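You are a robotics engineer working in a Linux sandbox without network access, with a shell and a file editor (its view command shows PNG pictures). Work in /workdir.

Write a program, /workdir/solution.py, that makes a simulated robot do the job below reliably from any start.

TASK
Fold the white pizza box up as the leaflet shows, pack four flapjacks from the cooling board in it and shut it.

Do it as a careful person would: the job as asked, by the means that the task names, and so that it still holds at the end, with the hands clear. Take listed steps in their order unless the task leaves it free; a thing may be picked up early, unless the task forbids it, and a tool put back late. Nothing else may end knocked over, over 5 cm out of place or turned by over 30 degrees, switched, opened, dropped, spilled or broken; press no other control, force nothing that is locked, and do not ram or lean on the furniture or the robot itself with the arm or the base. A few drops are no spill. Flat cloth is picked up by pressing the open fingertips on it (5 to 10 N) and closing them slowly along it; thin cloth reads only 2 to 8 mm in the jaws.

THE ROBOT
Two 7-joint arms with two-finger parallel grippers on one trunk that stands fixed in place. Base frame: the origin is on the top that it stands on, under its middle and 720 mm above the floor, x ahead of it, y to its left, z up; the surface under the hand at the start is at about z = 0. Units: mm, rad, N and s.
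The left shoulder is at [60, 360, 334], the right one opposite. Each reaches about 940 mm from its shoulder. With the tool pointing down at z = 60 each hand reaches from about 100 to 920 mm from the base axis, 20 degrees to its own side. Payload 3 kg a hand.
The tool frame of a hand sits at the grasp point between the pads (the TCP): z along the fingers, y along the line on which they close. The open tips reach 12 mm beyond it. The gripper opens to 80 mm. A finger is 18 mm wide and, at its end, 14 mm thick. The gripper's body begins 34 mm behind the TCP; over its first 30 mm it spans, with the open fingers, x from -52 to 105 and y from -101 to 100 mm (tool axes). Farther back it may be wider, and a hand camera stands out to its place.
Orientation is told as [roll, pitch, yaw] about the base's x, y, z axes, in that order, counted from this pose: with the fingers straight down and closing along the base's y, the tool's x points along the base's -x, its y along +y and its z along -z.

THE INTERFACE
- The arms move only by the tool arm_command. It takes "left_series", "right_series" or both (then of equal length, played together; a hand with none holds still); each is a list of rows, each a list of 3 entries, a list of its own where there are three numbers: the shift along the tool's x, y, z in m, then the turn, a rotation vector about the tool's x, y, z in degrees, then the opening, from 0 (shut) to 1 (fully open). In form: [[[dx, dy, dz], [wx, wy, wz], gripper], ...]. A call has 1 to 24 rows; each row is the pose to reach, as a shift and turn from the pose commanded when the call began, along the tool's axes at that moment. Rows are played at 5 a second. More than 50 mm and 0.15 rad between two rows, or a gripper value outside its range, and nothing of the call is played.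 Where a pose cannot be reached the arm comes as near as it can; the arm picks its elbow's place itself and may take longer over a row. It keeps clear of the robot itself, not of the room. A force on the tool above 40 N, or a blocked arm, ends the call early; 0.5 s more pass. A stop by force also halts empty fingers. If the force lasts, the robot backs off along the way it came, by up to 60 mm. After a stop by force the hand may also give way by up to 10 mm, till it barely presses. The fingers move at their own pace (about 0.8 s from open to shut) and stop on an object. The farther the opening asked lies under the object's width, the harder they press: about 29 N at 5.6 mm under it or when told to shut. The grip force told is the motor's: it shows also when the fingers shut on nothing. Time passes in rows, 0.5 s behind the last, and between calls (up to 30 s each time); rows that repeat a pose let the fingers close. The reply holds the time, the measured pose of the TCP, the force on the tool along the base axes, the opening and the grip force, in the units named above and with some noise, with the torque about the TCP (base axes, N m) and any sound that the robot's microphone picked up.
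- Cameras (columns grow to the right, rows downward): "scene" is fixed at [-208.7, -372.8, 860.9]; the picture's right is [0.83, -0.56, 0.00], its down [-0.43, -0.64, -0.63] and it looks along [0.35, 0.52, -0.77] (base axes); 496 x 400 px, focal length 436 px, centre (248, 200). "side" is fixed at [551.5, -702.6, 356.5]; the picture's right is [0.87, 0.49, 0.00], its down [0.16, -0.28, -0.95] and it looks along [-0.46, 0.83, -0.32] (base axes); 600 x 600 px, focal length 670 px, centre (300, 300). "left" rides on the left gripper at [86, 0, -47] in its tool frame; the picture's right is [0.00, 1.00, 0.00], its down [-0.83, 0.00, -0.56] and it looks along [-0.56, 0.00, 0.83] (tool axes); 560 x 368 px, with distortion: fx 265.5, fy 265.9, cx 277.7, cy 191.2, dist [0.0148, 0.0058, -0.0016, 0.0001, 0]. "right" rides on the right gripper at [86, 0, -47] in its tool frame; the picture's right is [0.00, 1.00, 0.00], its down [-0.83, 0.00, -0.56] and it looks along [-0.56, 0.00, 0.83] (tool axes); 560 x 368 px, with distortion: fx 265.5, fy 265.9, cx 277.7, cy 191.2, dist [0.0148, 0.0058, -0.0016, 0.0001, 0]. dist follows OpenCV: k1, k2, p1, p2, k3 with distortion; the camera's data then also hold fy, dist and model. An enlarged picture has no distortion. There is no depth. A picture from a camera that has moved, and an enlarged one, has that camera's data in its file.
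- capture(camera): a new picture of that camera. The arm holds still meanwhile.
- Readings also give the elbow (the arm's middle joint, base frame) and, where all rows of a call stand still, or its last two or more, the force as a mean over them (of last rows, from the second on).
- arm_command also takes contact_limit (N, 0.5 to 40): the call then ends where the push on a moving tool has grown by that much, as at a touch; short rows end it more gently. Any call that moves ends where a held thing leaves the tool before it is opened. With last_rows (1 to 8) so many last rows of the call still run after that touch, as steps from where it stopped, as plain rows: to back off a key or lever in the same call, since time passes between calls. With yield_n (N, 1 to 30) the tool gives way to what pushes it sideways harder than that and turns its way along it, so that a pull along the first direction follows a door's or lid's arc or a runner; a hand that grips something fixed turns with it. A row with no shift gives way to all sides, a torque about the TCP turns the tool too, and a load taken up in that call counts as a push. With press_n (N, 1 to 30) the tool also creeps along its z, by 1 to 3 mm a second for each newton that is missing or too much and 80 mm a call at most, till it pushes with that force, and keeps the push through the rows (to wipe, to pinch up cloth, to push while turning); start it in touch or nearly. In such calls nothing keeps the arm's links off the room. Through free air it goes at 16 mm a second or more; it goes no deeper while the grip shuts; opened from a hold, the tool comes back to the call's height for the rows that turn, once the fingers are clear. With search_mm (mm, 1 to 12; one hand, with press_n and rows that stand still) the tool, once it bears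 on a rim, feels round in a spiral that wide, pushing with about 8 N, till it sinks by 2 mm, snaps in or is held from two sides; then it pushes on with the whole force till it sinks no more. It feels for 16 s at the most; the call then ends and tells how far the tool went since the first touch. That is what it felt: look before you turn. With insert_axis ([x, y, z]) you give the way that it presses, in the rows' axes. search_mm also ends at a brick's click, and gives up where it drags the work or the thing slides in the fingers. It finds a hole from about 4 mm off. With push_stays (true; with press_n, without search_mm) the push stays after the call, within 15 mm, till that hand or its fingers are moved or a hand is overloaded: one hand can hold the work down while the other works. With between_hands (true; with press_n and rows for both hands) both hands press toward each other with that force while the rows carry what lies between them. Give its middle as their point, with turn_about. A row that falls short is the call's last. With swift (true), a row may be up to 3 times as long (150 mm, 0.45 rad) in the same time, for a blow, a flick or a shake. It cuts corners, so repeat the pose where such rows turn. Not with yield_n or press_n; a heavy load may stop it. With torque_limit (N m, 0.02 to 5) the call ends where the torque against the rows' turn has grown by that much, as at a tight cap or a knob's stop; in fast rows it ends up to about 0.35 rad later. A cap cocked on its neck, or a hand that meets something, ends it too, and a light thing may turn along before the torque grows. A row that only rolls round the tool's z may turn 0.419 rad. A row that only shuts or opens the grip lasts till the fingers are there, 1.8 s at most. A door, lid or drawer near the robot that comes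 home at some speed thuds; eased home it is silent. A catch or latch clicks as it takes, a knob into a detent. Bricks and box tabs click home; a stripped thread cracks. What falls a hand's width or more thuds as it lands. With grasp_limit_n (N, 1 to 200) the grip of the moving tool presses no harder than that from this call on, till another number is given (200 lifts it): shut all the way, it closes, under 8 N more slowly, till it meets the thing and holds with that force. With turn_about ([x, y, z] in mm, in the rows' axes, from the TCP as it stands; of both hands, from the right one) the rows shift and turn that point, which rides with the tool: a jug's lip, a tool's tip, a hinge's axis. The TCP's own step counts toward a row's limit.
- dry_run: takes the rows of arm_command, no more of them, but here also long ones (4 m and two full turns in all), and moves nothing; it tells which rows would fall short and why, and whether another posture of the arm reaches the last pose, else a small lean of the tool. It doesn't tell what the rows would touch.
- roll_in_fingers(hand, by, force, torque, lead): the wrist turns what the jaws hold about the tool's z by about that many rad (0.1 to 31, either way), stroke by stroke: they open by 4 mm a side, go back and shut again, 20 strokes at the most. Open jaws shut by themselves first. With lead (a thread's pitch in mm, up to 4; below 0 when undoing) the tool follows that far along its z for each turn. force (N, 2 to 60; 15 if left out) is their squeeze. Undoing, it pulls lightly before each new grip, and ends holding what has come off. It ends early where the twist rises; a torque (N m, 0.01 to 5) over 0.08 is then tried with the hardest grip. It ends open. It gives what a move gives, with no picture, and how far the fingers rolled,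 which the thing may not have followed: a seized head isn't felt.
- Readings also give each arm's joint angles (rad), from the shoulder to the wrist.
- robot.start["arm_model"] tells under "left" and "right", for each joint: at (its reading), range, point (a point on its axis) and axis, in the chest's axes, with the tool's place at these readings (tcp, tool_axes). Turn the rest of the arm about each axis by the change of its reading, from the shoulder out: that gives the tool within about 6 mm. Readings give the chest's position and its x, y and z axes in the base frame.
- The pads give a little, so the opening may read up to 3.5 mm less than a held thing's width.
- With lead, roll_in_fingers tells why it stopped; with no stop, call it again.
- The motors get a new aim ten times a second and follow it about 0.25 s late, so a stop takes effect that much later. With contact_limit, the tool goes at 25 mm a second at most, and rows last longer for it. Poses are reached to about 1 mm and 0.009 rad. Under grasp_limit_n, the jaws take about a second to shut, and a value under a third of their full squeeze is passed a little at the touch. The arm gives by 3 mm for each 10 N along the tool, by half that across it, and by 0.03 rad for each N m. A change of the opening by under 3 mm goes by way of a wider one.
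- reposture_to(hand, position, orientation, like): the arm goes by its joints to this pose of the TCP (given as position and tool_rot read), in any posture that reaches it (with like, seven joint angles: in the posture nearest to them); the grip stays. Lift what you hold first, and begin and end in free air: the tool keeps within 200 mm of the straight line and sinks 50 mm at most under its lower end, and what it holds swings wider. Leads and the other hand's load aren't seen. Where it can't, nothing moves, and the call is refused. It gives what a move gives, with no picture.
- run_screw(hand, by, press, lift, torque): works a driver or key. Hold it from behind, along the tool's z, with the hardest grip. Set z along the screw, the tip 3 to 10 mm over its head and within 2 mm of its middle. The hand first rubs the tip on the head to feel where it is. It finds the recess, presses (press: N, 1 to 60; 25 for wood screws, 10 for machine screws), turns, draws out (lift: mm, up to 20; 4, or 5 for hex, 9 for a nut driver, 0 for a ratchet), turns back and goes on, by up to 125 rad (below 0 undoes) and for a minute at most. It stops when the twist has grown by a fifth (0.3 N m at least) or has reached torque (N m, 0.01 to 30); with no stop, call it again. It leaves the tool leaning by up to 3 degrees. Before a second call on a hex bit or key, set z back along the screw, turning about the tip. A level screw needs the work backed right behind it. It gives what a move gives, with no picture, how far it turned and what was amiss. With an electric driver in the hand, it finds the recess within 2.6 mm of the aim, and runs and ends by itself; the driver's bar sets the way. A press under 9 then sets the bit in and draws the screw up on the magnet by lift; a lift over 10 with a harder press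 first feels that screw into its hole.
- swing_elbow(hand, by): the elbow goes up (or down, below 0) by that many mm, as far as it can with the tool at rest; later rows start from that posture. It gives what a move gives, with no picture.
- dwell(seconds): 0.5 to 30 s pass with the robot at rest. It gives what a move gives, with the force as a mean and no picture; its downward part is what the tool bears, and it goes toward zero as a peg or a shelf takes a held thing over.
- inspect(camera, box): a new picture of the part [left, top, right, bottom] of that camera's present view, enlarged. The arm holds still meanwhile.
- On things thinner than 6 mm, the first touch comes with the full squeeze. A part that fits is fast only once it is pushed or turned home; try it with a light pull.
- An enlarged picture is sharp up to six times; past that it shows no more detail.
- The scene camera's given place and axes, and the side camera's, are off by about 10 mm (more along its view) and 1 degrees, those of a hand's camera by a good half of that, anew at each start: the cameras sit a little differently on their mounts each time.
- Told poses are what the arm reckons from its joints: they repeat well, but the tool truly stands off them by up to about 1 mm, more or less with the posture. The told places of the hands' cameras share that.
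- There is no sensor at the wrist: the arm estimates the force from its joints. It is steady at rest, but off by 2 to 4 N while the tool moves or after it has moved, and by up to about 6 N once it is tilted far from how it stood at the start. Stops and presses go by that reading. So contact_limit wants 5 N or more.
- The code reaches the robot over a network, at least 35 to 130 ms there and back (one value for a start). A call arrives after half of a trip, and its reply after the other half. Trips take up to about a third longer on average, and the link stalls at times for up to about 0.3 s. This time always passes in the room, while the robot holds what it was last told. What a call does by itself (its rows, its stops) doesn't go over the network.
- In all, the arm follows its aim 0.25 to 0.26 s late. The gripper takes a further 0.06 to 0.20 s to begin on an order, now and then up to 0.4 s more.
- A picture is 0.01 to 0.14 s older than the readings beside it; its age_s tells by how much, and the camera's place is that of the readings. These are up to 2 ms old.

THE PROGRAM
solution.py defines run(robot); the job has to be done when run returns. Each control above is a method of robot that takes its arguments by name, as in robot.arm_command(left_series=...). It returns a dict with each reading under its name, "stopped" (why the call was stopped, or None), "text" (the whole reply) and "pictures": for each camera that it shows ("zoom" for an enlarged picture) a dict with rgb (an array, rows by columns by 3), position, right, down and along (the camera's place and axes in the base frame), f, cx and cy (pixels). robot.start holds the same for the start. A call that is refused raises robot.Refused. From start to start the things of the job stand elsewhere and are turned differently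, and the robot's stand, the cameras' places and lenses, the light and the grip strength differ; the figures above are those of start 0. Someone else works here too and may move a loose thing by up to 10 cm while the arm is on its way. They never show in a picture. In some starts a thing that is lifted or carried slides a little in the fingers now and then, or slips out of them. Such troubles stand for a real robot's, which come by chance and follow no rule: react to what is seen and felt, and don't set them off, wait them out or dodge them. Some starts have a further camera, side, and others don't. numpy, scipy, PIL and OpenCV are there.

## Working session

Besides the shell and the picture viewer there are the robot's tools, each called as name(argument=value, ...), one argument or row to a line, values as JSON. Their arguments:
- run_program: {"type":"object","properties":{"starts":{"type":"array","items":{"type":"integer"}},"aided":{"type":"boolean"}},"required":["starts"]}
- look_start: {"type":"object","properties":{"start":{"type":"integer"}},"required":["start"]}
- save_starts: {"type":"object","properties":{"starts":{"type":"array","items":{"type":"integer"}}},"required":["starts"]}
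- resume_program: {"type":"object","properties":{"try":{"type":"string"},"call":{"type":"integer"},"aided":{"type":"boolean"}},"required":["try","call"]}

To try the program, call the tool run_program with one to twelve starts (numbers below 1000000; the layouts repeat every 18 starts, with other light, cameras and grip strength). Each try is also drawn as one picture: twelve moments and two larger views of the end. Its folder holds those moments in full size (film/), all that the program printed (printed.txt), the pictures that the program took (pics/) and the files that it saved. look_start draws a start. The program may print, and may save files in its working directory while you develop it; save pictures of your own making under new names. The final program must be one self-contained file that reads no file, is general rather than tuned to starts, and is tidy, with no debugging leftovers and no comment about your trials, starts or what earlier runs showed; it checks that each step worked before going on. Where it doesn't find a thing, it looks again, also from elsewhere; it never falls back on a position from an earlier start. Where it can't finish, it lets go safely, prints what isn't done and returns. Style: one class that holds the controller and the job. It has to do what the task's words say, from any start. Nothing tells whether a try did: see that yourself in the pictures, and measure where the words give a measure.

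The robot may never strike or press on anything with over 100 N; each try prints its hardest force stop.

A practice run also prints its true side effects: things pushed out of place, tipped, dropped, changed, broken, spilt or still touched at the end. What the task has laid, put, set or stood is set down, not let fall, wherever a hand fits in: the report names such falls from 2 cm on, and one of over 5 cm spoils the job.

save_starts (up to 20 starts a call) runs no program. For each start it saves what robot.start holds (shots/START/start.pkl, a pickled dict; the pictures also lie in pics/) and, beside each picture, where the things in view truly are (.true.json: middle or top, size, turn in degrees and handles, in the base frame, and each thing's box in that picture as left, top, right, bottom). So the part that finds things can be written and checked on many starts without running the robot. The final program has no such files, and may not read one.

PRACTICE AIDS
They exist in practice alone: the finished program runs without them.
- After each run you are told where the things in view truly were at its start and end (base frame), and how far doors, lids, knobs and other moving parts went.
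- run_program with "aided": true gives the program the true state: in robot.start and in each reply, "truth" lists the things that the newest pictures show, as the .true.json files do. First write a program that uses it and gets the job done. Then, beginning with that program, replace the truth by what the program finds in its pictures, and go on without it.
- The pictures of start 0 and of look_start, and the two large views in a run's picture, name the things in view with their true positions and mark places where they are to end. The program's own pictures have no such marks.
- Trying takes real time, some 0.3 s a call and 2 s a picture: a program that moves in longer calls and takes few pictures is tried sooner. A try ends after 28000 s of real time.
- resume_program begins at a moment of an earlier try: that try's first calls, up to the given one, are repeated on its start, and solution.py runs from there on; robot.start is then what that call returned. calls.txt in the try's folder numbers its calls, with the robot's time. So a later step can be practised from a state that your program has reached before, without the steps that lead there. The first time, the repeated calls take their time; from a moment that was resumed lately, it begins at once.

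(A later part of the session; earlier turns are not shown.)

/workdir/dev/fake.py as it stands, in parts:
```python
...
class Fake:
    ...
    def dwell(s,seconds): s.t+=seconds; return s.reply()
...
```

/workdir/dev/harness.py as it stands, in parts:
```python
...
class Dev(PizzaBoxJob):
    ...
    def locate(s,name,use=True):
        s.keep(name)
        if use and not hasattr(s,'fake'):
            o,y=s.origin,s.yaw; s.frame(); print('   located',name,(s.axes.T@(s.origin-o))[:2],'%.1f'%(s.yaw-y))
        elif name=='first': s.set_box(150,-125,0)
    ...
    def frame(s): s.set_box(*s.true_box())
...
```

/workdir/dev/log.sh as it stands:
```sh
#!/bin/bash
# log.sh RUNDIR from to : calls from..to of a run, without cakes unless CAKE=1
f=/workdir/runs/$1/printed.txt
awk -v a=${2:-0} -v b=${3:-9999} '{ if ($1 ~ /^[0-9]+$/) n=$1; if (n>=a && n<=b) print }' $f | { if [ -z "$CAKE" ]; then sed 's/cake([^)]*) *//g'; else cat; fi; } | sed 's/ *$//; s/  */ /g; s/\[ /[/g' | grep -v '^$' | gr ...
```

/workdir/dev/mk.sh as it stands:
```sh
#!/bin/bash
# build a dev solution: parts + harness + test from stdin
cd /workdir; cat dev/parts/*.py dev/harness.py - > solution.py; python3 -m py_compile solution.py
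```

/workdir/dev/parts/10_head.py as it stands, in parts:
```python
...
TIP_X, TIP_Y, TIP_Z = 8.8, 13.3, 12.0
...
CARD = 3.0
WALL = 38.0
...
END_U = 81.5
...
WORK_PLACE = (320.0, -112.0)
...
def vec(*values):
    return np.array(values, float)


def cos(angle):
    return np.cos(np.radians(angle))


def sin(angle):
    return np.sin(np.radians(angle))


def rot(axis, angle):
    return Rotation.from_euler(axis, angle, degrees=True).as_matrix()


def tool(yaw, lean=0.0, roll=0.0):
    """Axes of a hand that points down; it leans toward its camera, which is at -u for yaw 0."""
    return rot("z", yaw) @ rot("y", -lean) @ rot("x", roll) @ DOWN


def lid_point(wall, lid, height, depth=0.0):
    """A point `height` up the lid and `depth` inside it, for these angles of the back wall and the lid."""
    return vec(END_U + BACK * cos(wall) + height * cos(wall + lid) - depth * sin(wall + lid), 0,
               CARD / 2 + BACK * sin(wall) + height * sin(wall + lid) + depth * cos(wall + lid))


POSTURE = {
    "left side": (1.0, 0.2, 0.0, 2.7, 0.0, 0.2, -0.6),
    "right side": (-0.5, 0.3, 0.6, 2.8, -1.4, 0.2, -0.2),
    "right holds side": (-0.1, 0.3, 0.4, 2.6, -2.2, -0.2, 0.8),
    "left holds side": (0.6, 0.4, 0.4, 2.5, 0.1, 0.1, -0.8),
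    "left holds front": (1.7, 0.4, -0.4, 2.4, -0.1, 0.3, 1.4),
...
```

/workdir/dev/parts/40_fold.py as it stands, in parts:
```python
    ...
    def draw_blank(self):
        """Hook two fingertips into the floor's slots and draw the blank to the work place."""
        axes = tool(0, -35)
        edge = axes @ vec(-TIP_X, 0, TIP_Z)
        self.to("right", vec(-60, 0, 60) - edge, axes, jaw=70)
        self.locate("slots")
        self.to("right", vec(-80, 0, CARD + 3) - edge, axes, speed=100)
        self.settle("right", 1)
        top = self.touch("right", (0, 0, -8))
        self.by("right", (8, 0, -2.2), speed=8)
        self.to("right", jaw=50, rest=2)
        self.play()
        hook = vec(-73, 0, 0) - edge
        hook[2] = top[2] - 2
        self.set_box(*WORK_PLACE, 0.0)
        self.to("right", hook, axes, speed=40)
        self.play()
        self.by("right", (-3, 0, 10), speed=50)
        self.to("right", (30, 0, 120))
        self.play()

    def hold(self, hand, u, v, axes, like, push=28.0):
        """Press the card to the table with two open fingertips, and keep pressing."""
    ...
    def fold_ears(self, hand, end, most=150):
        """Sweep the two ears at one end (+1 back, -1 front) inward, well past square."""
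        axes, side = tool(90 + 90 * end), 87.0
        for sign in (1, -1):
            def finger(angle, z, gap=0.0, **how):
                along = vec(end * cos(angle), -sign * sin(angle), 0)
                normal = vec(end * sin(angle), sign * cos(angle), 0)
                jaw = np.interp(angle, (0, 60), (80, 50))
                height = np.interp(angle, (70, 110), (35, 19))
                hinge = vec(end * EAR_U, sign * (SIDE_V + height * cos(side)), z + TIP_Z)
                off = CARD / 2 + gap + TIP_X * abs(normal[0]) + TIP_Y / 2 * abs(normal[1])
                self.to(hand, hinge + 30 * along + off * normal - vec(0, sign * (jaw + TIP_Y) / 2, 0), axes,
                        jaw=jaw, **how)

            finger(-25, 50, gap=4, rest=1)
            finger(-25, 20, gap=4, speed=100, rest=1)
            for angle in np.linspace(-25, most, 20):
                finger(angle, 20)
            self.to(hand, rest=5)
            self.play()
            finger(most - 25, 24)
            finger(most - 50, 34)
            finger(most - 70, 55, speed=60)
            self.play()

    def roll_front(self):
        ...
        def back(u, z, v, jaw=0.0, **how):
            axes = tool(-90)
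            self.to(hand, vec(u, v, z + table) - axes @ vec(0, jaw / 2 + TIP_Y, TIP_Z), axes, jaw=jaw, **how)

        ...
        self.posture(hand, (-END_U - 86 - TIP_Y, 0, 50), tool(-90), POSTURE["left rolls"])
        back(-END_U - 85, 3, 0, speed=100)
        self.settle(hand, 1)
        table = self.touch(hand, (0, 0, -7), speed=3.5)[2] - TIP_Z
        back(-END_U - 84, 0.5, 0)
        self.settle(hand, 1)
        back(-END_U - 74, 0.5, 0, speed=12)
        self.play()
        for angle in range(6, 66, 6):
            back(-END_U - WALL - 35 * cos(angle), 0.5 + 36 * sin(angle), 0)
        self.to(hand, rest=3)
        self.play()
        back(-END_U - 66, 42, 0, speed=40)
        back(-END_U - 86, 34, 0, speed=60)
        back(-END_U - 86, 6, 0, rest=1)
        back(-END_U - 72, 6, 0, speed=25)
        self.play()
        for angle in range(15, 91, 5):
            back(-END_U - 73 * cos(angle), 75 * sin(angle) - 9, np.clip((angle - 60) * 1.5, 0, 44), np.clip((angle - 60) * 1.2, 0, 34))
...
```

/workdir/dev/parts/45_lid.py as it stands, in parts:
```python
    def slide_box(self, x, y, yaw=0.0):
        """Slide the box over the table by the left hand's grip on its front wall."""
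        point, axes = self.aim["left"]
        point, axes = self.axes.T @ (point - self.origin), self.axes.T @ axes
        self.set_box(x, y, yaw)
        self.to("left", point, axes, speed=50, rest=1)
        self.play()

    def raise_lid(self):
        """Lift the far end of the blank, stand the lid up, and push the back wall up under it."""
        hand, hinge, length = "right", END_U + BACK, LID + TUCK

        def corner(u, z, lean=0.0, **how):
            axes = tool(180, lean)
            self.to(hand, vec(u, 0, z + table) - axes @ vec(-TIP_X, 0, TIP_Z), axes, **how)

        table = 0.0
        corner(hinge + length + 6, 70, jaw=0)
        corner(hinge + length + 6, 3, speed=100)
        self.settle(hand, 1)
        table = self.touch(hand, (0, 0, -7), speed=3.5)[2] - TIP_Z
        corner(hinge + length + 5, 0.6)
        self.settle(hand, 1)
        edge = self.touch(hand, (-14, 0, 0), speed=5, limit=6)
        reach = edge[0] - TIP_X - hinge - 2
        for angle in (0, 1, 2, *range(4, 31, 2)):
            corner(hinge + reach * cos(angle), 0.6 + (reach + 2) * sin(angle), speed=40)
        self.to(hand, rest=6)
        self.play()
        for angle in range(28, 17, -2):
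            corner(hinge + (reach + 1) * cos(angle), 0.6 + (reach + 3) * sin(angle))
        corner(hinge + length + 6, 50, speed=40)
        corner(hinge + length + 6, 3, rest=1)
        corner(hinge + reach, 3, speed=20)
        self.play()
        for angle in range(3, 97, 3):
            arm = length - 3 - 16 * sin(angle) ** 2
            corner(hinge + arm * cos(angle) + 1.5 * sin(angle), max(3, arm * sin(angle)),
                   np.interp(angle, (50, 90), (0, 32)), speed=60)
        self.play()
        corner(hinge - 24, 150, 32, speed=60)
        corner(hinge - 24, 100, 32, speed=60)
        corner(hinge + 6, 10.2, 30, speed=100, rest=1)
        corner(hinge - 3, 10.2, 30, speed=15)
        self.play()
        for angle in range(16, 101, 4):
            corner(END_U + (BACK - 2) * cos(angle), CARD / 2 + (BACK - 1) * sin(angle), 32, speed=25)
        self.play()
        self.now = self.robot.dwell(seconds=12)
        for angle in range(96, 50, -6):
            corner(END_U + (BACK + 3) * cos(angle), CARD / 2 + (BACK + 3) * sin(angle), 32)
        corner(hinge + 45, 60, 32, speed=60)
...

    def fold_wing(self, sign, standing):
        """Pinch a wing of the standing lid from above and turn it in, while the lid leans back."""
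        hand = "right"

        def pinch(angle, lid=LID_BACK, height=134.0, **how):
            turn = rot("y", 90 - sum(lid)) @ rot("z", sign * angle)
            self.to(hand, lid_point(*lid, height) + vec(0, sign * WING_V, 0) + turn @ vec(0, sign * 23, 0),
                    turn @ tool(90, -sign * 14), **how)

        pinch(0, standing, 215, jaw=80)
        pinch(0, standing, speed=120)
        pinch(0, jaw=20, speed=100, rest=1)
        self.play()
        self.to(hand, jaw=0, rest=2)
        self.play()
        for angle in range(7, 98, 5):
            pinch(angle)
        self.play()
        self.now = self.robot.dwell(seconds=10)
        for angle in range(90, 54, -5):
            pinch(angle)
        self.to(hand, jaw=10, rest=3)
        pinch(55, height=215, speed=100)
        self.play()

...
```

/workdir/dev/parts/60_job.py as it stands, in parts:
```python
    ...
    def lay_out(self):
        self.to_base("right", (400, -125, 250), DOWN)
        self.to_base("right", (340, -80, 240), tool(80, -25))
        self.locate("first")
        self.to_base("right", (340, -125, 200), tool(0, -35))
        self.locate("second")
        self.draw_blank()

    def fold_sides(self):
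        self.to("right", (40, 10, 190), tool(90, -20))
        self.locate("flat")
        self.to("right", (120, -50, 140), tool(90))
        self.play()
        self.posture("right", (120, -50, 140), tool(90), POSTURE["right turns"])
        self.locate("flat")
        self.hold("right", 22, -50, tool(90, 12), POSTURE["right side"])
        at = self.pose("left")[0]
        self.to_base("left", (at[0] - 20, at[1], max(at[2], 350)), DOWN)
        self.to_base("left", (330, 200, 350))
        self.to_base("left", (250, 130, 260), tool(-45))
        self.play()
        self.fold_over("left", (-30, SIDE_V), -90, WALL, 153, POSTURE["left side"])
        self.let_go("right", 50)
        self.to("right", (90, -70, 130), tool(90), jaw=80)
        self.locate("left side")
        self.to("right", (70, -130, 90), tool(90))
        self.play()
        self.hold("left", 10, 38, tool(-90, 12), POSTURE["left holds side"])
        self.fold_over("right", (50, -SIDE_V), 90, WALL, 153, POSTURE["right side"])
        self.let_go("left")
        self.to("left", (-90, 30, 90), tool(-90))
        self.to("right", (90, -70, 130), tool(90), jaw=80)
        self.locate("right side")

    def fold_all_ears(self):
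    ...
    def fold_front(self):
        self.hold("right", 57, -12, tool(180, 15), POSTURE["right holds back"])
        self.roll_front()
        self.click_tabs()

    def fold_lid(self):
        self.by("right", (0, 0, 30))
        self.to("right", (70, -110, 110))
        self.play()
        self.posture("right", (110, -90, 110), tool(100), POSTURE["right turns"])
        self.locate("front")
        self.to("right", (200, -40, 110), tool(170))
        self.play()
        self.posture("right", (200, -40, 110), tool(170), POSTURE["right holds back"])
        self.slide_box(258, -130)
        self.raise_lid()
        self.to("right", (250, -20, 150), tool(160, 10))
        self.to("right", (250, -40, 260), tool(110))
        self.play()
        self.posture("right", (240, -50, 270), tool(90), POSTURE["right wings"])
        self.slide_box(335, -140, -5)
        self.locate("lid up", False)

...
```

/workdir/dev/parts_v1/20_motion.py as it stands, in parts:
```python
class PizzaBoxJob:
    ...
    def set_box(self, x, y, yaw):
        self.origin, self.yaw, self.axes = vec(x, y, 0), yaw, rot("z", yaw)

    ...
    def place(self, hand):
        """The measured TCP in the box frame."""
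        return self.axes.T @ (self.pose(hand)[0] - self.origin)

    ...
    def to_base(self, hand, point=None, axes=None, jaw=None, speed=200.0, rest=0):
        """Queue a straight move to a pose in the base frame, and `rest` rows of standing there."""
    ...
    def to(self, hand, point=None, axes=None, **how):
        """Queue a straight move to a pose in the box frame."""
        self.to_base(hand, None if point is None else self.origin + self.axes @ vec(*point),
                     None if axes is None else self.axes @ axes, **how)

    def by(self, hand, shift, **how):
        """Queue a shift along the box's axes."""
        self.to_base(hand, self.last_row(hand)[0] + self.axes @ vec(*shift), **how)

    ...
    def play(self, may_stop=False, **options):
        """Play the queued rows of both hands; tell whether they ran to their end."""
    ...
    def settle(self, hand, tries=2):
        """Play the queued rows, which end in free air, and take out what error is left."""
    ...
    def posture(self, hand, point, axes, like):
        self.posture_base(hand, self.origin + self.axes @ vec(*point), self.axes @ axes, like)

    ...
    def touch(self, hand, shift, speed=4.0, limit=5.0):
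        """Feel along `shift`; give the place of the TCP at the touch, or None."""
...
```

resume_program(
  try="066_start11",
  call=17,
  aided=true,
)

```text
start 11: the program ran to its end; ended at 120 s after 20 calls; force stops 0; side effects: bake box is still touched; picture: runs/069_start11/film.png
truly, at the start (base frame, mm): white pizza box middle [201.0, -111.0, 2.0], turned -90.0 degrees; flapjack middle [202.0, 226.0, 19.0], turned -91.0 degrees; white pizza box inside top [203.0, -111.0, 3.0], turned -90.0 degrees; flapjack middle [98.0, 226.0, 19.0], turned -84.0 degrees; flapjack middle [202.0, 134.0, 19.0], turned -83.0 degrees; flapjack middle [98.0, 134.0, 19.0], turned -87.0 degrees; leaflet middle [453.0, 307.0, 133.0], turned -91.0 degrees; white pizza box lid flap middle [488.0, -109.0, 2.0], turned to 0.0 degrees (shut 90.0, open 0.0); white pizza box left lid wing middle [399.0, -23.0, 2.0], turned to 0.0 degrees (shut 90.0, open 0.0); white pizza box lid middle [397.0, -110.0, 2.0], turned to 0.0 degrees (shut 90.0, open 0.0); white pizza box right lid wing middle [401.0, -196.0, 2.0], turned to 0.0 degrees (shut 90.0, open 0.0); white pizza box left back ear middle [300.0, -15.0, 2.0], turned to 0.0 degrees (shut 90.0, open 0.0); white pizza box back wall middle [302.0, -110.0, 2.0], turned to -0.0 degrees (shut 90.0, open 0.0)
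truly, at the end (base frame, mm): white pizza box middle [321.0, -111.0, 2.0], turned -90.0 degrees; flapjack middle [202.0, 226.0, 19.0], turned -91.0 degrees; white pizza box inside top [323.0, -111.0, 3.0], turned -90.0 degrees; flapjack middle [98.0, 226.0, 19.0], turned -84.0 degrees; flapjack middle [202.0, 134.0, 19.0], turned -83.0 degrees; flapjack middle [98.0, 134.0, 19.0], turned -87.0 degrees; white pizza box right side middle [322.0, -207.0, 2.0], turned to 0.4 degrees (shut 90.0, open 0.0); white pizza box left side middle [321.0, -36.0, 21.0], turned to 94.7 degrees (shut 90.0, open 0.0); white pizza box left front ear middle [224.0, -22.0, 22.0], turned to -41.0 degrees (shut 90.0, open 0.0); white pizza box right back ear middle [422.0, -206.0, 2.0], turned to 0.3 degrees (shut 90.0, open 0.0); white pizza box back wall middle [422.0, -110.0, 2.0], turned to 0.2 degrees (shut 90.0, open 0.0); white pizza box left back ear middle [415.0, -21.0, 21.0], turned to -41.0 degrees (shut 90.0, open 0.0); white pizza box right front ear middle [220.0, -208.0, 2.0], turned to 0.1 degrees (shut 90.0, open 0.0); white pizza box front wall middle [220.0, -112.0, 2.0], turned to 0.1 degrees (shut 90.0, open 0.0); white pizza box wall top middle [198.0, -112.0, 2.0], turned to -0.0 degrees (shut 90.0, open 0.0); white pizza box inner wall middle [176.0, -112.0, 2.0], turned to -0.0 degrees (shut 90.0, open 0.0)
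truly, parts that move: white pizza box lid flap turns from 90 (shut) to 0 (open) degrees: 0 at the start, 0 to 0 on the way, 0 at the end; white pizza box left lid wing turns from 90 (shut) to 0 (open) degrees: 0 at the start, 0 to 0 on the way, 0 at the end; white pizza box lid turns from 90 (shut) to 0 (open) degrees: 0 at the start, 0 to 0 on the way, 0 at the end; white pizza box right lid wing turns from 90 (shut) to 0 (open) degrees: 0 at the start, 0 to 0 on the way, 0 at the end; white pizza box left back ear turns from 90 (shut) to 0 (open) degrees: 0 at the start, -72.4 to 0.2 on the way, -41 at the end; white pizza box back wall turns from 90 (shut) to 0 (open) degrees: -0 at the start, -0 to 0.2 on the way, 0.2 at the end; white pizza box right back ear turns from 90 (shut) to 0 (open) degrees: 0 at the start, 0 to 0.3 on the way, 0.3 at the end; white pizza box left side turns from 90 (shut) to 0 (open) degrees: 0 at the start, 0 to 158.5 on the way, 94.7 at the end
```

```bash
cd /workdir; dev/log.sh $(ls runs | tail -1) 12
```

```text
12 fold_over t49 L[-29.9 123.3 12.8] F[-4 16 4] w0.0
13 fold_over t52 L[-30.9 108.1 42.9] F[-6 14 12] w0.0 ls=51
14 fold_over t54 L[-29.3 120.3 15.9] F[1 2 2] w0.0 ls=23
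15 fold_over t60 L[-29.6 80. 40.4] F[0 3 3] w0.0 ls=106
16 fold_over t64 L[-29.7 61.7 27.1] F[-3 11 20] w0.0 lbe=-42 lfe=-42 ls=151
17 fold_over dwel t76 L[-29.6 60. 23.9] F[-4 6 11] w0.0 R[21.9 -50.2 16.3] F[0 -6 29] w64.1 lbe=-72 lfe=-72 ls=158
18 fold_over t79 L[-29.6 105.2 62.5] F[-1 -1 0] w0.0 lbe=-41 lfe=-41 ls=95
19 test dwel t89 L[-29.6 105.4 62.6] F[-1 -1 -1] w0.0 R[21.9 -49.8 16.3] F[0 -5 29] w64.1
20 test dwel t120 L[-29.6 105.4 62.6] F[0 -1 0] w0.0 R[22.1 -49.4 16.3] F[0 -4 28] w64.1
```

```bash
cd /workdir; dev/log.sh 066_start11 61 88 | cut -c1-130 | grep '='; cd dev; ./mk.sh <<'E'
def test(j):
    j.frame(); j.jaw['left']=0
    j.to('right',(40,110,80),tool(180),jaw=0)
    j.to('right',(40,110,42),speed=80)
    j.play()
    for v in (92,89,86):
        j.to('right',(40,v,42),speed=20,rest=3); j.play()
        j.to('right',(40,104,42),speed=40,rest=3); j.play()
    j.to('right',(40,104,120),speed=80)
    j.to('right',(40,0,140),jaw=80); j.locate('x')
E
```

```text
67 fold_ears t143 R[72.6 13.5 32.5] F[2 -1 -3] w51.0 BOX(323,-115,2 y1 t0) lbe=128 ls=90
68 fold_ears t146 R[58.6 20.2 32.5] F[0 -2 -3] w50.7 lbe=153 ls=84
69 fold_ears t147 R[94.8 18.3 66.7] F[-1 -1 -2] w51.0 lbe=82 ls=81
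70 fold_ears t152 R[68. -15. 32.] F[1 -2 -1] w50.1 rbe=134 rs=90
71 fold_ears t155 R[58.5 -20.2 32.3] F[1 -1 -2] w50.1 rbe=150 rs=87
72 fold_ears t156 R[94.7 -18.7 66.5] F[-1 -2 -2] w50.4 rbe=80 rs=82
80 fold_ears t169 L[-68.1 14.1 33. ] F[-2 -2 2] w49.6 lfe=133 ls=89
81 fold_ears t171 L[-58.3 19.4 33.1] F[-2 -3 1] w49.3 lfe=149 ls=86
82 fold_ears t173 L[-95.1 18.3 67.2] F[-2 -2 2] w49.6 lfe=80
83 fold_ears t178 L[-67.7 -14.8 32.5] F[-1 -2 3] w49.8 BOX(324,-113,2 y1 t0) rfe=135 rs=90
84 fold_ears t180 L[-58.4 -20.1 33.1] F[0 0 2] w49.8 rfe=151 rs=85
85 fold_ears t182 L[-95.3 -18.5 67.6] F[0 -2 3] w49.8 rfe=81
88 keep t187 R[40.4 -11.8 130.8] F[1 0 -3] w80.1 ls=81 rs=81
```

resume_program(
  try="066_start11",
  call=89,
  aided=true,
)

```text
start 11: the program ran to its end; ended at 203 s after 9 calls; force stops 0; side effects: none; picture: runs/070_start11/film.png
truly, at the start (base frame, mm): white pizza box middle [201.0, -111.0, 2.0], turned -90.0 degrees; flapjack middle [202.0, 226.0, 19.0], turned -91.0 degrees; white pizza box inside top [203.0, -111.0, 3.0], turned -90.0 degrees; flapjack middle [98.0, 226.0, 19.0], turned -84.0 degrees; flapjack middle [202.0, 134.0, 19.0], turned -83.0 degrees; flapjack middle [98.0, 134.0, 19.0], turned -87.0 degrees; leaflet middle [453.0, 307.0, 133.0], turned -91.0 degrees; white pizza box lid flap middle [488.0, -109.0, 2.0], turned to 0.0 degrees (shut 90.0, open 0.0); white pizza box left lid wing middle [399.0, -23.0, 2.0], turned to 0.0 degrees (shut 90.0, open 0.0); white pizza box lid middle [397.0, -110.0, 2.0], turned to 0.0 degrees (shut 90.0, open 0.0); white pizza box right lid wing middle [401.0, -196.0, 2.0], turned to 0.0 degrees (shut 90.0, open 0.0); white pizza box left back ear middle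 [300.0, -15.0, 2.0], turned to 0.0 degrees (shut 90.0, open 0.0); white pizza box back wall middle [302.0, -110.0, 2.0], turned to -0.0 degrees (shut 90.0, open 0.0)
truly, at the end (base frame, mm): white pizza box middle [323.0, -124.0, 2.0], turned -88.0 degrees; flapjack middle [202.0, 226.0, 19.0], turned -91.0 degrees; white pizza box inside top [325.0, -124.0, 3.0], turned -88.0 degrees; flapjack middle [98.0, 226.0, 19.0], turned -84.0 degrees; flapjack middle [202.0, 134.0, 19.0], turned -83.0 degrees; flapjack middle [98.0, 134.0, 19.0], turned -87.0 degrees; white pizza box inner wall middle [178.0, -128.0, 2.0], turned to -0.0 degrees (shut 90.0, open 0.0); white pizza box wall top middle [200.0, -127.0, 2.0], turned to 0.3 degrees (shut 90.0, open 0.0); white pizza box front wall middle [223.0, -127.0, 2.0], turned to -0.0 degrees (shut 90.0, open 0.0); white pizza box left front ear middle [239.0, -70.0, 24.0], turned to 79.3 degrees (shut 90.0, open 0.0); white pizza box right front ear middle [243.0, -183.0, 24.0], turned to 81.4 degrees (shut 90.0, open 0.0); white pizza box left back ear middle [404.0, -64.0, 23.0], turned to 80.5 degrees (shut 90.0, open 0.0); white pizza box right back ear middle [407.0, -180.0, 23.0], turned to 80.2 degrees (shut 90.0, open 0.0); white pizza box left side middle [321.0, -45.0, 21.0], turned to 81.6 degrees (shut 90.0, open 0.0); white pizza box back wall middle [424.0, -121.0, 2.0], turned to -0.0 degrees (shut 90.0, open 0.0); white pizza box right side middle [326.0, -203.0, 20.0], turned to 81.3 degrees (shut 90.0, open 0.0)
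truly, parts that move: white pizza box lid flap turns from 90 (shut) to 0 (open) degrees: 0 at the start, 0 to 0 on the way, 0 at the end; white pizza box left lid wing turns from 90 (shut) to 0 (open) degrees: 0 at the start, 0 to 0.1 on the way, 0.1 at the end; white pizza box lid turns from 90 (shut) to 0 (open) degrees: 0 at the start, -0.1 to 0.1 on the way, 0 at the end; white pizza box right lid wing turns from 90 (shut) to 0 (open) degrees: 0 at the start, 0 to 0.1 on the way, 0.1 at the end; white pizza box left back ear turns from 90 (shut) to 0 (open) degrees: 0 at the start, -27.9 to 150.6 on the way, 80.5 at the end; white pizza box back wall turns from 90 (shut) to 0 (open) degrees: -0 at the start, -0.3 to 0.3 on the way, -0 at the end; white pizza box right back ear turns from 90 (shut) to 0 (open) degrees: 0 at the start, -29.6 to 149.9 on the way, 80.2 at the end; white pizza box right side turns from 90 (shut) to 0 (open) degrees: 0 at the start, 0 to 146.7 on the way, 81.3 at the end
```

```bash
cd /workdir; dev/log.sh $(ls runs | tail -1)
```

```text
1 test t190 R[39.8 110.8 42. ] F[-1 -1 -1] w0.0 BOX(323,-113,2 y1 t0) lbe=80 lfe=79 ls=81 rbe=80 rfe=82
2 test t192 R[40.1 92.6 41.9] F[-1 1 -4] w0.0 BOX(323,-118,2 y1 t0)
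3 test t193 R[40.3 104.6 42.7] F[0 -3 -4] w0.0
4 test t195 R[39.7 89.8 42.3] F[0 0 -3] w0.0 BOX(323,-120,2 y1 t0)
5 test t197 R[39.9 104.3 42.1] F[-1 -3 -4] w0.0
6 test t199 R[40.2 86.3 42.4] F[0 1 -1] w0.0 BOX(323,-124,2 y2 t0)
7 test t201 R[39.6 104.4 42.2] F[0 -2 -2] w0.0
8 keep t203 R[39.4 0.8 140.5] F[0 1 -2] w80.1 rs=81
 located x [-0.3 -11. ] 0.6
```

```bash
cd /workdir/dev; python3 - <<'E'
import re
p='parts/40_fold.py'; s=open(p).read()
s=s.replace("""            finger(most - 25, 24)
            finger(most - 50, 34)
            finger(most - 70, 55, speed=60)
""","""            for angle in range(most - 15, 59, -15):
                finger(angle, 20)
            finger(55, 55, speed=100)
""")
open(p,'w').write(s)
E
./mk.sh <<'E'
def test(j):
    j.frame()
    j.fold_all_ears()
    j.hold("right", 57, -12, tool(180, 15), POSTURE["right holds back"])
    j.roll_front()
E
```

```text
(no output)
```

resume_program(
  try="066_start11",
  call=60,
  aided=true,
)

```text
start 11: the program ran to its end; ended at 232 s after 51 calls; force stops 0; side effects: bake box is still touched; bake box front is still touched; bake box inner is still touched; picture: runs/071_start11/film.png
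truly, at the start (base frame, mm): white pizza box middle [201.0, -111.0, 2.0], turned -90.0 degrees; flapjack middle [202.0, 226.0, 19.0], turned -91.0 degrees; white pizza box inside top [203.0, -111.0, 3.0], turned -90.0 degrees; flapjack middle [98.0, 226.0, 19.0], turned -84.0 degrees; flapjack middle [202.0, 134.0, 19.0], turned -83.0 degrees; flapjack middle [98.0, 134.0, 19.0], turned -87.0 degrees; leaflet middle [453.0, 307.0, 133.0], turned -91.0 degrees; white pizza box lid flap middle [488.0, -109.0, 2.0], turned to 0.0 degrees (shut 90.0, open 0.0); white pizza box left lid wing middle [399.0, -23.0, 2.0], turned to 0.0 degrees (shut 90.0, open 0.0); white pizza box lid middle [397.0, -110.0, 2.0], turned to 0.0 degrees (shut 90.0, open 0.0); white pizza box right lid wing middle [401.0, -196.0, 2.0], turned to 0.0 degrees (shut 90.0, open 0.0); white pizza box left back ear middle [300.0, -15.0, 2.0], turned to 0.0 degrees (shut 90.0, open 0.0); white pizza box back wall middle [302.0, -110.0, 2.0], turned to -0.0 degrees (shut 90.0, open 0.0)
truly, at the end (base frame, mm): white pizza box middle [325.0, -112.0, 1.0], turned -89.0 degrees; flapjack middle [202.0, 226.0, 19.0], turned -91.0 degrees; white pizza box inside top [326.0, -112.0, 3.0], turned -89.0 degrees; flapjack middle [98.0, 226.0, 19.0], turned -84.0 degrees; flapjack middle [202.0, 134.0, 19.0], turned -83.0 degrees; flapjack middle [98.0, 134.0, 19.0], turned -87.0 degrees; white pizza box left front ear middle [245.0, -59.0, 22.0], turned to 90.0 degrees (shut 90.0, open 0.0); white pizza box inner wall middle [250.0, -113.0, 24.0], turned to 119.1 degrees (shut 90.0, open 0.0); white pizza box front wall middle [243.0, -113.0, 21.0], turned to 90.6 degrees (shut 90.0, open 0.0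); white pizza box wall top middle [247.0, -113.0, 41.0], turned to 60.3 degrees (shut 90.0, open 0.0); white pizza box back wall middle [426.0, -110.0, 1.0], turned to 0.3 degrees (shut 90.0, open 0.0); white pizza box right back ear middle [408.0, -166.0, 21.0], turned to 80.0 degrees (shut 90.0, open 0.0); white pizza box left back ear middle [405.0, -54.0, 21.0], turned to 80.8 degrees (shut 90.0, open 0.0); white pizza box left side middle [323.0, -34.0, 21.0], turned to 87.0 degrees (shut 90.0, open 0.0); white pizza box right side middle [326.0, -189.0, 21.0], turned to 87.0 degrees (shut 90.0, open 0.0); white pizza box right front ear middle [248.0, -167.0, 22.0], turned to 90.0 degrees (shut 90.0, open 0.0)
truly, parts that move: white pizza box lid flap turns from 90 (shut) to 0 (open) degrees: 0 at the start, 0 to 0 on the way, 0 at the end; white pizza box left lid wing turns from 90 (shut) to 0 (open) degrees: 0 at the start, 0 to 0.1 on the way, 0.1 at the end; white pizza box lid turns from 90 (shut) to 0 (open) degrees: 0 at the start, -0.1 to 0.1 on the way, 0 at the end; white pizza box right lid wing turns from 90 (shut) to 0 (open) degrees: 0 at the start, 0 to 0.1 on the way, 0.1 at the end; white pizza box left back ear turns from 90 (shut) to 0 (open) degrees: 0 at the start, -27.9 to 150.4 on the way, 80.8 at the end; white pizza box back wall turns from 90 (shut) to 0 (open) degrees: -0 at the start, -0.2 to 0.3 on the way, 0.3 at the end; white pizza box right back ear turns from 90 (shut) to 0 (open) degrees: 0 at the start, -29.6 to 149.6 on the way, 80 at the end; white pizza box right side turns from 90 (shut) to 0 (open) degrees: 0 at the start, 0 to 146.7 on the way, 87 at the end
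```

```bash
cd /workdir; dev/log.sh $(ls runs | tail -1) | cut -c1-140 | grep =
```

```text
1 hold t130 L[-100.4 0. 89.1] F[-2 -2 1] w64.4 BOX(322,-113,2 y1 t0) lfe=-13 ls=87 rbe=-14 rfe=-14 rs=87
6 fold_all_ea repo t138 R[110. -30.5 75. ] F[0 -2 -2] w79.5 lbe=-13
7 fold_ears t144 R[73.1 13.4 32.3] F[2 -1 -3] w51.0 lbe=125 ls=90
8 fold_ears t146 R[58.7 19.8 32.6] F[1 -2 -2] w50.7 lbe=150 ls=85
9 fold_ears t149 R[105.7 28. 66.8] F[-1 -1 -5] w52.1 lbe=81 ls=83
10 fold_ears t154 R[73.1 -13.3 32.1] F[1 -2 -3] w49.8 rbe=125 rs=90
11 fold_ears t156 R[58.6 -19.7 32.4] F[1 0 -3] w49.8 rbe=150 rs=86
12 fold_ears t159 R[105.8 -28. 66.7] F[1 -1 -2] w52.9 rbe=80 rs=83
20 fold_ears t172 L[-67.8 14.6 32.4] F[-2 -2 1] w50.7 lfe=135 ls=90
21 fold_ears t174 L[-58. 20.1 32.5] F[-2 0 1] w50.7 lfe=151 ls=86
22 fold_ears t177 L[-105.8 27.2 66.9] F[-1 -3 2] w52.6 lfe=81
23 fold_ears t182 L[-72.8 -13.2 32.3] F[-2 -1 2] w49.8 rfe=125
24 fold_ears t185 L[-58.1 -19.7 32.9] F[-1 -3 0] w49.6 rfe=150 rs=86
25 fold_ears t188 L[-105.8 -27.4 67.5] F[-2 -1 1] w52.6 rfe=81
28 keep t193 R[40.5 -12. 130.6] F[0 -1 -5] w79.8 ls=83 rs=83
42 roll_front t211 L[-153.4 0.4 47.1] F[-10 1 9] w0.0 iw=40 wt=23
43 roll_front t213 L[-169.6 -0.2 19.4] F[-11 1 2] w0.0 iw=18 wt=8
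44 roll_front t217 L[-112.4 43.7 80.7] F[-2 -4 3] w33.9 fw=71 iw=30 lfe=86 rfe=86 wt=18
45 roll_front t222 L[-74.1 44. 55.4] F[-4 -2 5] w51.0 fw=92 iw=42 lfe=100 ls=82 rfe=100 rs=82 wt=50
46 roll_front t224 L[-69.5 43.7 46.7] F[-1 -1 5] w43.1 iw=50 lfe=97 ls=83 rfe=97 rs=83 wt=59
47 roll_front t226 L[-68.3 43.9 36. ] F[0 -1 4] w35.8 fw=87 iw=67 lfe=91 ls=85 rfe=91 rs=85 wt=64
48 roll_front t228 L[-70.2 44.2 25.2] F[-2 -2 5] w24.9 iw=91 lfe=89 ls=87 rfe=89 rs=87 wt=62
49 roll_front t229 L[-72.1 44.1 22.6] F[1 -1 5] w21.6 iw=100 wt=60
50 roll_front t230 L[-77.2 44.2 22.5] F[3 -3 0] w9.0 fw=91 iw=119
```

```bash
cd /workdir/dev; cat fake.py; python3 - <<'E'
import re
p='parts/40_fold.py'; s=open(p).read()
a=s.index('        self.to("right", vec(-60, 0, 60) - edge'); b=s.index('        self.by("right", (-3, 0, 10)')
s=s[:a]+'''        self.to("right", vec(-60, 0, 60) - edge, axes, jaw=80)
        self.locate("slots")
        self.to("right", vec(-80, 0, CARD + 3) - edge, axes, speed=100)
        self.settle("right", 1)
        top = self.touch("right", (0, 0, -8))
        self.by("right", (7, 0, -2.2), speed=8)
        self.by("right", (0, 0, -1.3), rest=1)
        self.set_box(*WORK_PLACE, 0.0)
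        for v in (6, -6, 0):
            self.to("right", (-73 - edge[0], v, top[2] - 3.5), axes, speed=40, rest=1)
        self.play()
'''+s[b:]
s=s.replace("finger(-25, 50","finger(-38, 50").replace("finger(-25, 20","finger(-38, 20").replace("np.linspace(-25, most, 20)","np.linspace(-38, most, 21)")
s=s.replace('''        for angle in range(6, 66, 6):
            back(-END_U - WALL - 35 * cos(angle), 0.5 + 36 * sin(angle), 0)
''','''        hinge = self.place(hand)[0] + TIP_Y + 42
        for angle in range(0, 66, 5):
            arm = np.interp(angle, (0, 20), (37.5, 39.5))
            back(hinge - arm * cos(angle), 0.5 + (arm - 1) * sin(angle), 0)
''')
open(p,'w').write(s)
p='parts/45_lid.py'; s=open(p).read()
a=s.index('    def raise_lid'); b=s.index('    def fold_wing')
s=s[:a]+'''    def raise_lid(self):
        """Tip the box so that a finger gets under the lid's wing, and swing the lid and the back wall up by it."""
        hand, axes = "right", tool(90, 28)
        grip, grip_axes = self.aim["left"]

        def corner(point, **how):
            self.to(hand, vec(*point) - axes @ vec(-TIP_X, TIP_Y, TIP_Z), axes, **how)

        def tip_box(angle):
            turn, foot = self.axes @ rot("y", -angle) @ self.axes.T, self.origin - END_U * self.axes[:, 0]
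            self.to_base("left", foot + turn @ (grip - foot), turn @ grip_axes)

        corner((220, -125, 70), jaw=0)
        corner((220, -115, 14), speed=100)
        self.play()
        for angle in range(2, 13, 2):
            tip_box(angle)
        self.to("left", rest=2)
        self.play()
        corner((220, -87, 14), speed=50)
        self.play()
        for angle in range(10, -1, -2):
            tip_box(angle)
        self.play()
        for total in range(15, 131, 5):
            corner(lid_point(0.58 * total, 0.42 * total, np.interp(total, (15, 130), (98, 122)), -CARD / 2) + vec(0, -87, 0))
            if total % 25 == 0:
                self.play()
        self.play()
        self.now = self.robot.dwell(seconds=10)
        for total in range(120, 59, -10):
            corner(lid_point(0.58 * total, 0.42 * total, 115, -CARD / 2) + vec(0, -87, 0))
        self.by(hand, (0, -35, 0))
        self.play()

'''+s[b:]
open(p,'w').write(s)
p='parts/60_job.py'; s=open(p).read()
s=s.replace("WALL, 153,","WALL, 162,")
a=s.index('        self.to("right", (200, -40, 110), tool(170))'); b=s.index('        self.locate("lid up"')
s=s[:a]+'''        self.to("right", (200, -110, 110), tool(90, 10))
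        self.play()
        self.slide_box(335, -100)
        self.raise_lid()
        self.to("right", (200, -120, 260), tool(90))
        self.play()
        self.posture("right", (240, -50, 270), tool(90), POSTURE["right wings"])
        self.slide_box(335, -140, -5)
'''+s[b:]
open(p,'w').write(s)
E
./mk.sh <<'E'
def test(j):
    j.lay_out(); j.fold_sides(); j.fold_all_ears(); j.fold_front(); j.fold_lid()
E
python3 fake.py 1 14 2>&1 | tail -30
```

```text
"""kinematic dry run of solution.py: clearances and joint margins per call"""
import sys; sys.path.insert(0,'/workdir/dev'); sys.path.insert(0,'/workdir')
from kin import *
import kin
def nm(i): return M.geom(i).name
def skipw(a,b): return (b=='w_table' and a[-2:] in('l0','t1','t2','f1','f2','l1')) or a[-2:] in ('l0','l1','l2') or (b in('w_cakes','w_board') and a[-2:] in('t1','t2','f1','f2'))
def md(A,Bq,skip=None):
    best=(99,'','')
    for i in A:
        for j in Bq:
            if np.linalg.norm(D.geom_xpos[i]-D.geom_xpos[j])-M.geom_rbound[i]-M.geom_rbound[j]>best[0]/1000: continue
            if skip and skip(NM[i],NM[j]): continue
            d=mujoco.mj_geomDistance(M,D,i,j,0.1,None)*1000
            if d<best[0] and d!=0: best=(round(d),NM[i],NM[j])
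    return best
NM=[nm(i) for i in range(M.ngeom)]
def clear(h):
    return md(G['left'],G['right']),md(G[h],G['w'],skipw)
class Fake:
    Refused=ValueError
    def __init__(s,start=0,box=None,verbose=True):
        d=pickle.load(open(f'/workdir/shots/{start}/start.pkl','rb'))
        s.q={h:np.array(d[h+'_joint angles']) for h in OFF}; s.w={h:80 for h in OFF}; s.cmd={h:fk(h,s.q[h]) for h in OFF}; s.t=0; s.box=box; s.verbose=verbose; s.log=[]
        s.start=s.reply()
    def reply(s,stopped=None):
        r={'stopped':stopped,'text':'','clock':s.t,'truth':[{'name':'white pizza box','centre':[*s.box[:2],2],'yaw':s.box[2]-90,'tilt':0}]}
        for h in OFF:
            p,R=s.cmd[h]; r[h+'_position']=p; r[h+'_tool_rot']=R2rpy(R); r[h+'_grip_width']=s.w[h]; r[h+'_ft_force']=[0,0,0]; r[h+'_joint angles']=s.q[h]
        return r
    def begin(s): s.a=(99,'',''); s.b=(99,'',''); s.m=(9,0); s.e=0
    def check(s,h):
        for k in OFF: setq(k,s.q[k],s.w[k])
        a,b=clear(h); s.a=min(s.a,a); s.b=min(s.b,b)
        m=np.minimum(s.q[h]-LIM[:,0],LIM[:,1]-s.q[h]); s.m=min(s.m,(round(m.min(),2),m.argmin()+1))
    def end(s,h,kind):
        f=sys._getframe(3)
        while f.f_code.co_name in('play','settle','touch','posture','posture_base','wait','look'): f=f.f_back
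        s.log.append((f.f_code.co_name,h,s.a,s.b,s.m,s.e))
        bad=s.a[0]<15 or s.b[0]<10 or s.m[0]<.1 or s.e>.5
        if s.verbose and (bad or s.verbose>1): print('%4.0f'%s.t,f.f_code.co_name[:12],f.f_lineno,h[0],kind,'arms',*s.a,'| world',*s.b,'| j%d %.2f'%s.m[::-1],'ERR %.0f'%s.e if s.e>.5 else '',np.array2string(s.q[h],precision=2))
    def arm_command(s,left_series=None,right_series=None,**kw):
        S={h:r for h,r in(('left',left_series),('right',right_series)) if r}; C=dict(s.cmd); s.begin()
        n=len(left_series or right_series)
        if 'contact_limit' in kw: n=max(1,n//2)
        for i in range(n):
            for h in S:
                d,w,g=S[h][i]; p0,Ra=C[h]
                p,R=p0+Ra@V(*d)*1000,Ra@Rot.from_rotvec(w,degrees=True).as_matrix()
                for P in B.seg(None,s.cmd[h],(p,R),15,.05): s.q[h],e=ik(h,s.q[h],*P)
                s.cmd[h]=(p,R); s.w[h]=g*80; s.e=max(s.e,e)
            for h in S: s.check(h)
            s.t+=.2
        s.t+=.6
        for h in S: s.end(h,'')
        return s.reply('touch' if 'contact_limit' in kw else None)
    def reposture_to(s,hand,position,orientation,like):
        s.begin(); s.cmd[hand]=(V(*position),rpy2R(orientation)); q0=s.q[hand]; q,s.e=ik(hand,like,*s.cmd[hand],it=100)
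        for k in np.linspace(0,1,15): s.q[hand]=q0+(q-q0)*k; s.check(hand)
        s.t+=3; s.end(hand,'POST'); return s.reply()
    def dwell(s,seconds): s.t+=seconds; return s.reply()
    def capture(s,**k): return s.reply()
    inspect=capture
if __name__=='__main__':
    import solution as S
    a=[float(x) for x in sys.argv[1:]]+[1,0,0,0,0][len(sys.argv)-1:]
    f=Fake(int(a[1]),(S.WORK_PLACE[0]+a[2],S.WORK_PLACE[1]+a[3],a[4]),int(a[0])); j=S.Dev(f); j.robot.quiet=True; j.fake=True; j.felt=lambda *a,**k:True
    S.test(j); print('time',round(f.t))
   9 keep 835 r  arms 99   | world 20 right_hand w_bracket | j4 0.05  [ 0.85 -0.05  0.36  2.99  1.    0.71  0.28]
  10 draw_blank 224 r  arms 99   | world 8 right_hand w_bracket | j4 0.07  [0.89 0.24 0.41 2.91 1.23 0.52 0.07]
 114 fold_over 290 r  arms 12 left_bbox right_bbox | world 52 right_hand w_table | j4 0.26  [-0.17  0.43  0.37  2.71 -1.09 -0.02 -0.31]
 230 roll_front 353 l  arms 10 left_nub right_l5c | world 34 left_hand w_bracket | j4 0.49  [ 1.21  0.25  0.02  2.55 -0.02  0.34 -0.32]
 234 roll_front 358 l  arms 14 left_hand right_bbox | world 37 left_hand w_bracket | j4 0.49  [ 1.15  0.35  0.    2.49 -0.01  0.3  -0.41]
 235 roll_front 365 l  arms 12 left_hand right_bbox | world 72 left_hand w_bracket | j4 0.55  [ 1.15  0.38  0.    2.48 -0.01  0.28 -0.41]
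 237 roll_front 365 l  arms 11 left_hand right_bbox | world 66 left_hand w_table | j4 0.56  [ 1.15  0.42  0.    2.47 -0.01  0.26 -0.42]
 238 roll_front 365 l  arms 10 left_hand right_bbox | world 57 left_hand w_table | j4 0.57  [ 1.15  0.44  0.    2.46 -0.01  0.24 -0.41]
 239 roll_front 367 l  arms 9 left_hand right_bbox | world 55 left_hand w_table | j4 0.57  [ 1.15  0.45  0.    2.46 -0.01  0.23 -0.41]
 240 roll_front 369 l  arms 9 left_hand right_bbox | world 55 left_hand w_table | j4 0.57  [ 1.16  0.45  0.    2.47 -0.01  0.23 -0.4 ]
 243 let_go 251 r  arms 8 left_hand right_bbox | world 78 right_cam w_table | j4 0.50  [-0.86  0.75  1.31  2.54 -0.83  0.87 -1.98]
 249 click_tabs 379 r POST arms 43 left_nub right_hand | world 99   | j6 0.08  [ 0.42  0.29 -0.24  2.41 -2.54 -0.49  1.22]
 262 fold_lid 714 r  arms 22 left_l7 right_bbox | world 99   | j6 0.09  [ 0.21  0.3  -0.03  2.36 -2.67 -0.49  1.33]
 265 fold_lid 715 r POST arms 37 left_nub right_hand | world 99   | j6 0.09  [-1.    0.26  1.29  2.69 -0.61  0.45 -0.91]
 269 raise_lid 415 r  arms 99   | world 1 right_hand w_frame | j4 0.61  [-0.87  0.95  0.87  2.26 -0.64  0.34 -1.17]
 273 raise_lid 421 r  arms 99   | world 1 right_hand w_frame | j2 0.78  [-0.8   0.95  0.86  2.25 -0.64  0.31 -1.12]
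 276 raise_lid 428 r  arms 99   | world 6 right_hand w_frame | j4 0.72  [-0.89  0.87  0.96  2.32 -0.6   0.35 -1.11]
 282 raise_lid 428 r  arms 98 left_nub right_bbox | world 99   | j4 0.09  [-1.64  0.64  1.62  2.95 -0.58  0.28 -1.01]
 283 raise_lid 429 r  arms 96 left_nub right_bbox | world 99   | j4 0.06  [-1.65  0.63  1.62  2.98 -0.59  0.25 -1.  ]
 300 fold_lid 723 r POST arms 99   | world 6 right_hand w_frame | j4 0.71  [-0.94  0.52  1.45  2.09 -0.6   1.07 -0.77]
time 301
```

```bash
cd /workdir/dev; python3 - <<'E'
p='parts/45_lid.py'; s=open(p).read()
a=s.index('    def raise_lid'); b=s.index('    def fold_wing')
s=s[:a]+'''    def raise_lid(self):
        """Tip the box so that a finger gets under the lid's wing, and swing the lid and the back wall up by it."""
        axes, foot = tool(90, 28), vec(-END_U, 0, 0)
        grip, grip_axes = self.aim["left"]
        grip, grip_axes = self.axes.T @ (grip - self.origin), self.axes.T @ grip_axes

        def corner(point, **how):
            self.to("right", vec(*point) - axes @ vec(-TIP_X, TIP_Y, TIP_Z), axes, **how)

        def tip_box(angle):
            self.to("left", foot + rot("y", -angle) @ (grip - foot), rot("y", -angle) @ grip_axes)

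        def swing(total, height):
            corner(lid_point(0.58 * total, 0.42 * total, height, -CARD / 2) + vec(0, -87, 0))

        corner((220, -125, 70), jaw=0)
        corner((220, -115, 14), speed=100)
        self.play()
        for angle in range(2, 13, 2):
            tip_box(angle)
        self.to("left", rest=2)
        self.play()
        corner((220, -87, 14), speed=50)
        self.play()
        for angle in range(10, -1, -2):
            tip_box(angle)
        self.play()
        for total in range(15, 131, 5):
            self.origin = self.origin + 1.5 * self.axes[:, 0]
            tip_box(0)
            swing(total, np.interp(total, (15, 130), (98, 122)))
            if total % 25 == 0:
                self.play()
        self.play()
        self.now = self.robot.dwell(seconds=10)
        for total in range(120, 59, -10):
            swing(total, 115)
        self.by("right", (0, -35, 0))
        self.play()

'''+s[b:]
open(p,'w').write(s)
p='parts/60_job.py'; s=open(p).read()
s=s.replace("self.slide_box(335, -100)","self.slide_box(318, -100)")
open(p,'w').write(s)
E
./mk.sh <<'E'
def test(j):
    j.lay_out(); j.fold_sides(); j.fold_all_ears()
    x=j.robot.hist[0]['truth']; x=[t for t in x if t['name']=='white pizza box'][0]['centre'][0]
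    j.origin=j.origin+vec({179:2,188:-2,201:0}.get(int(x),0),0,0)
    j.fold_front(); j.fold_lid()
E
```

```text
(no output)
```

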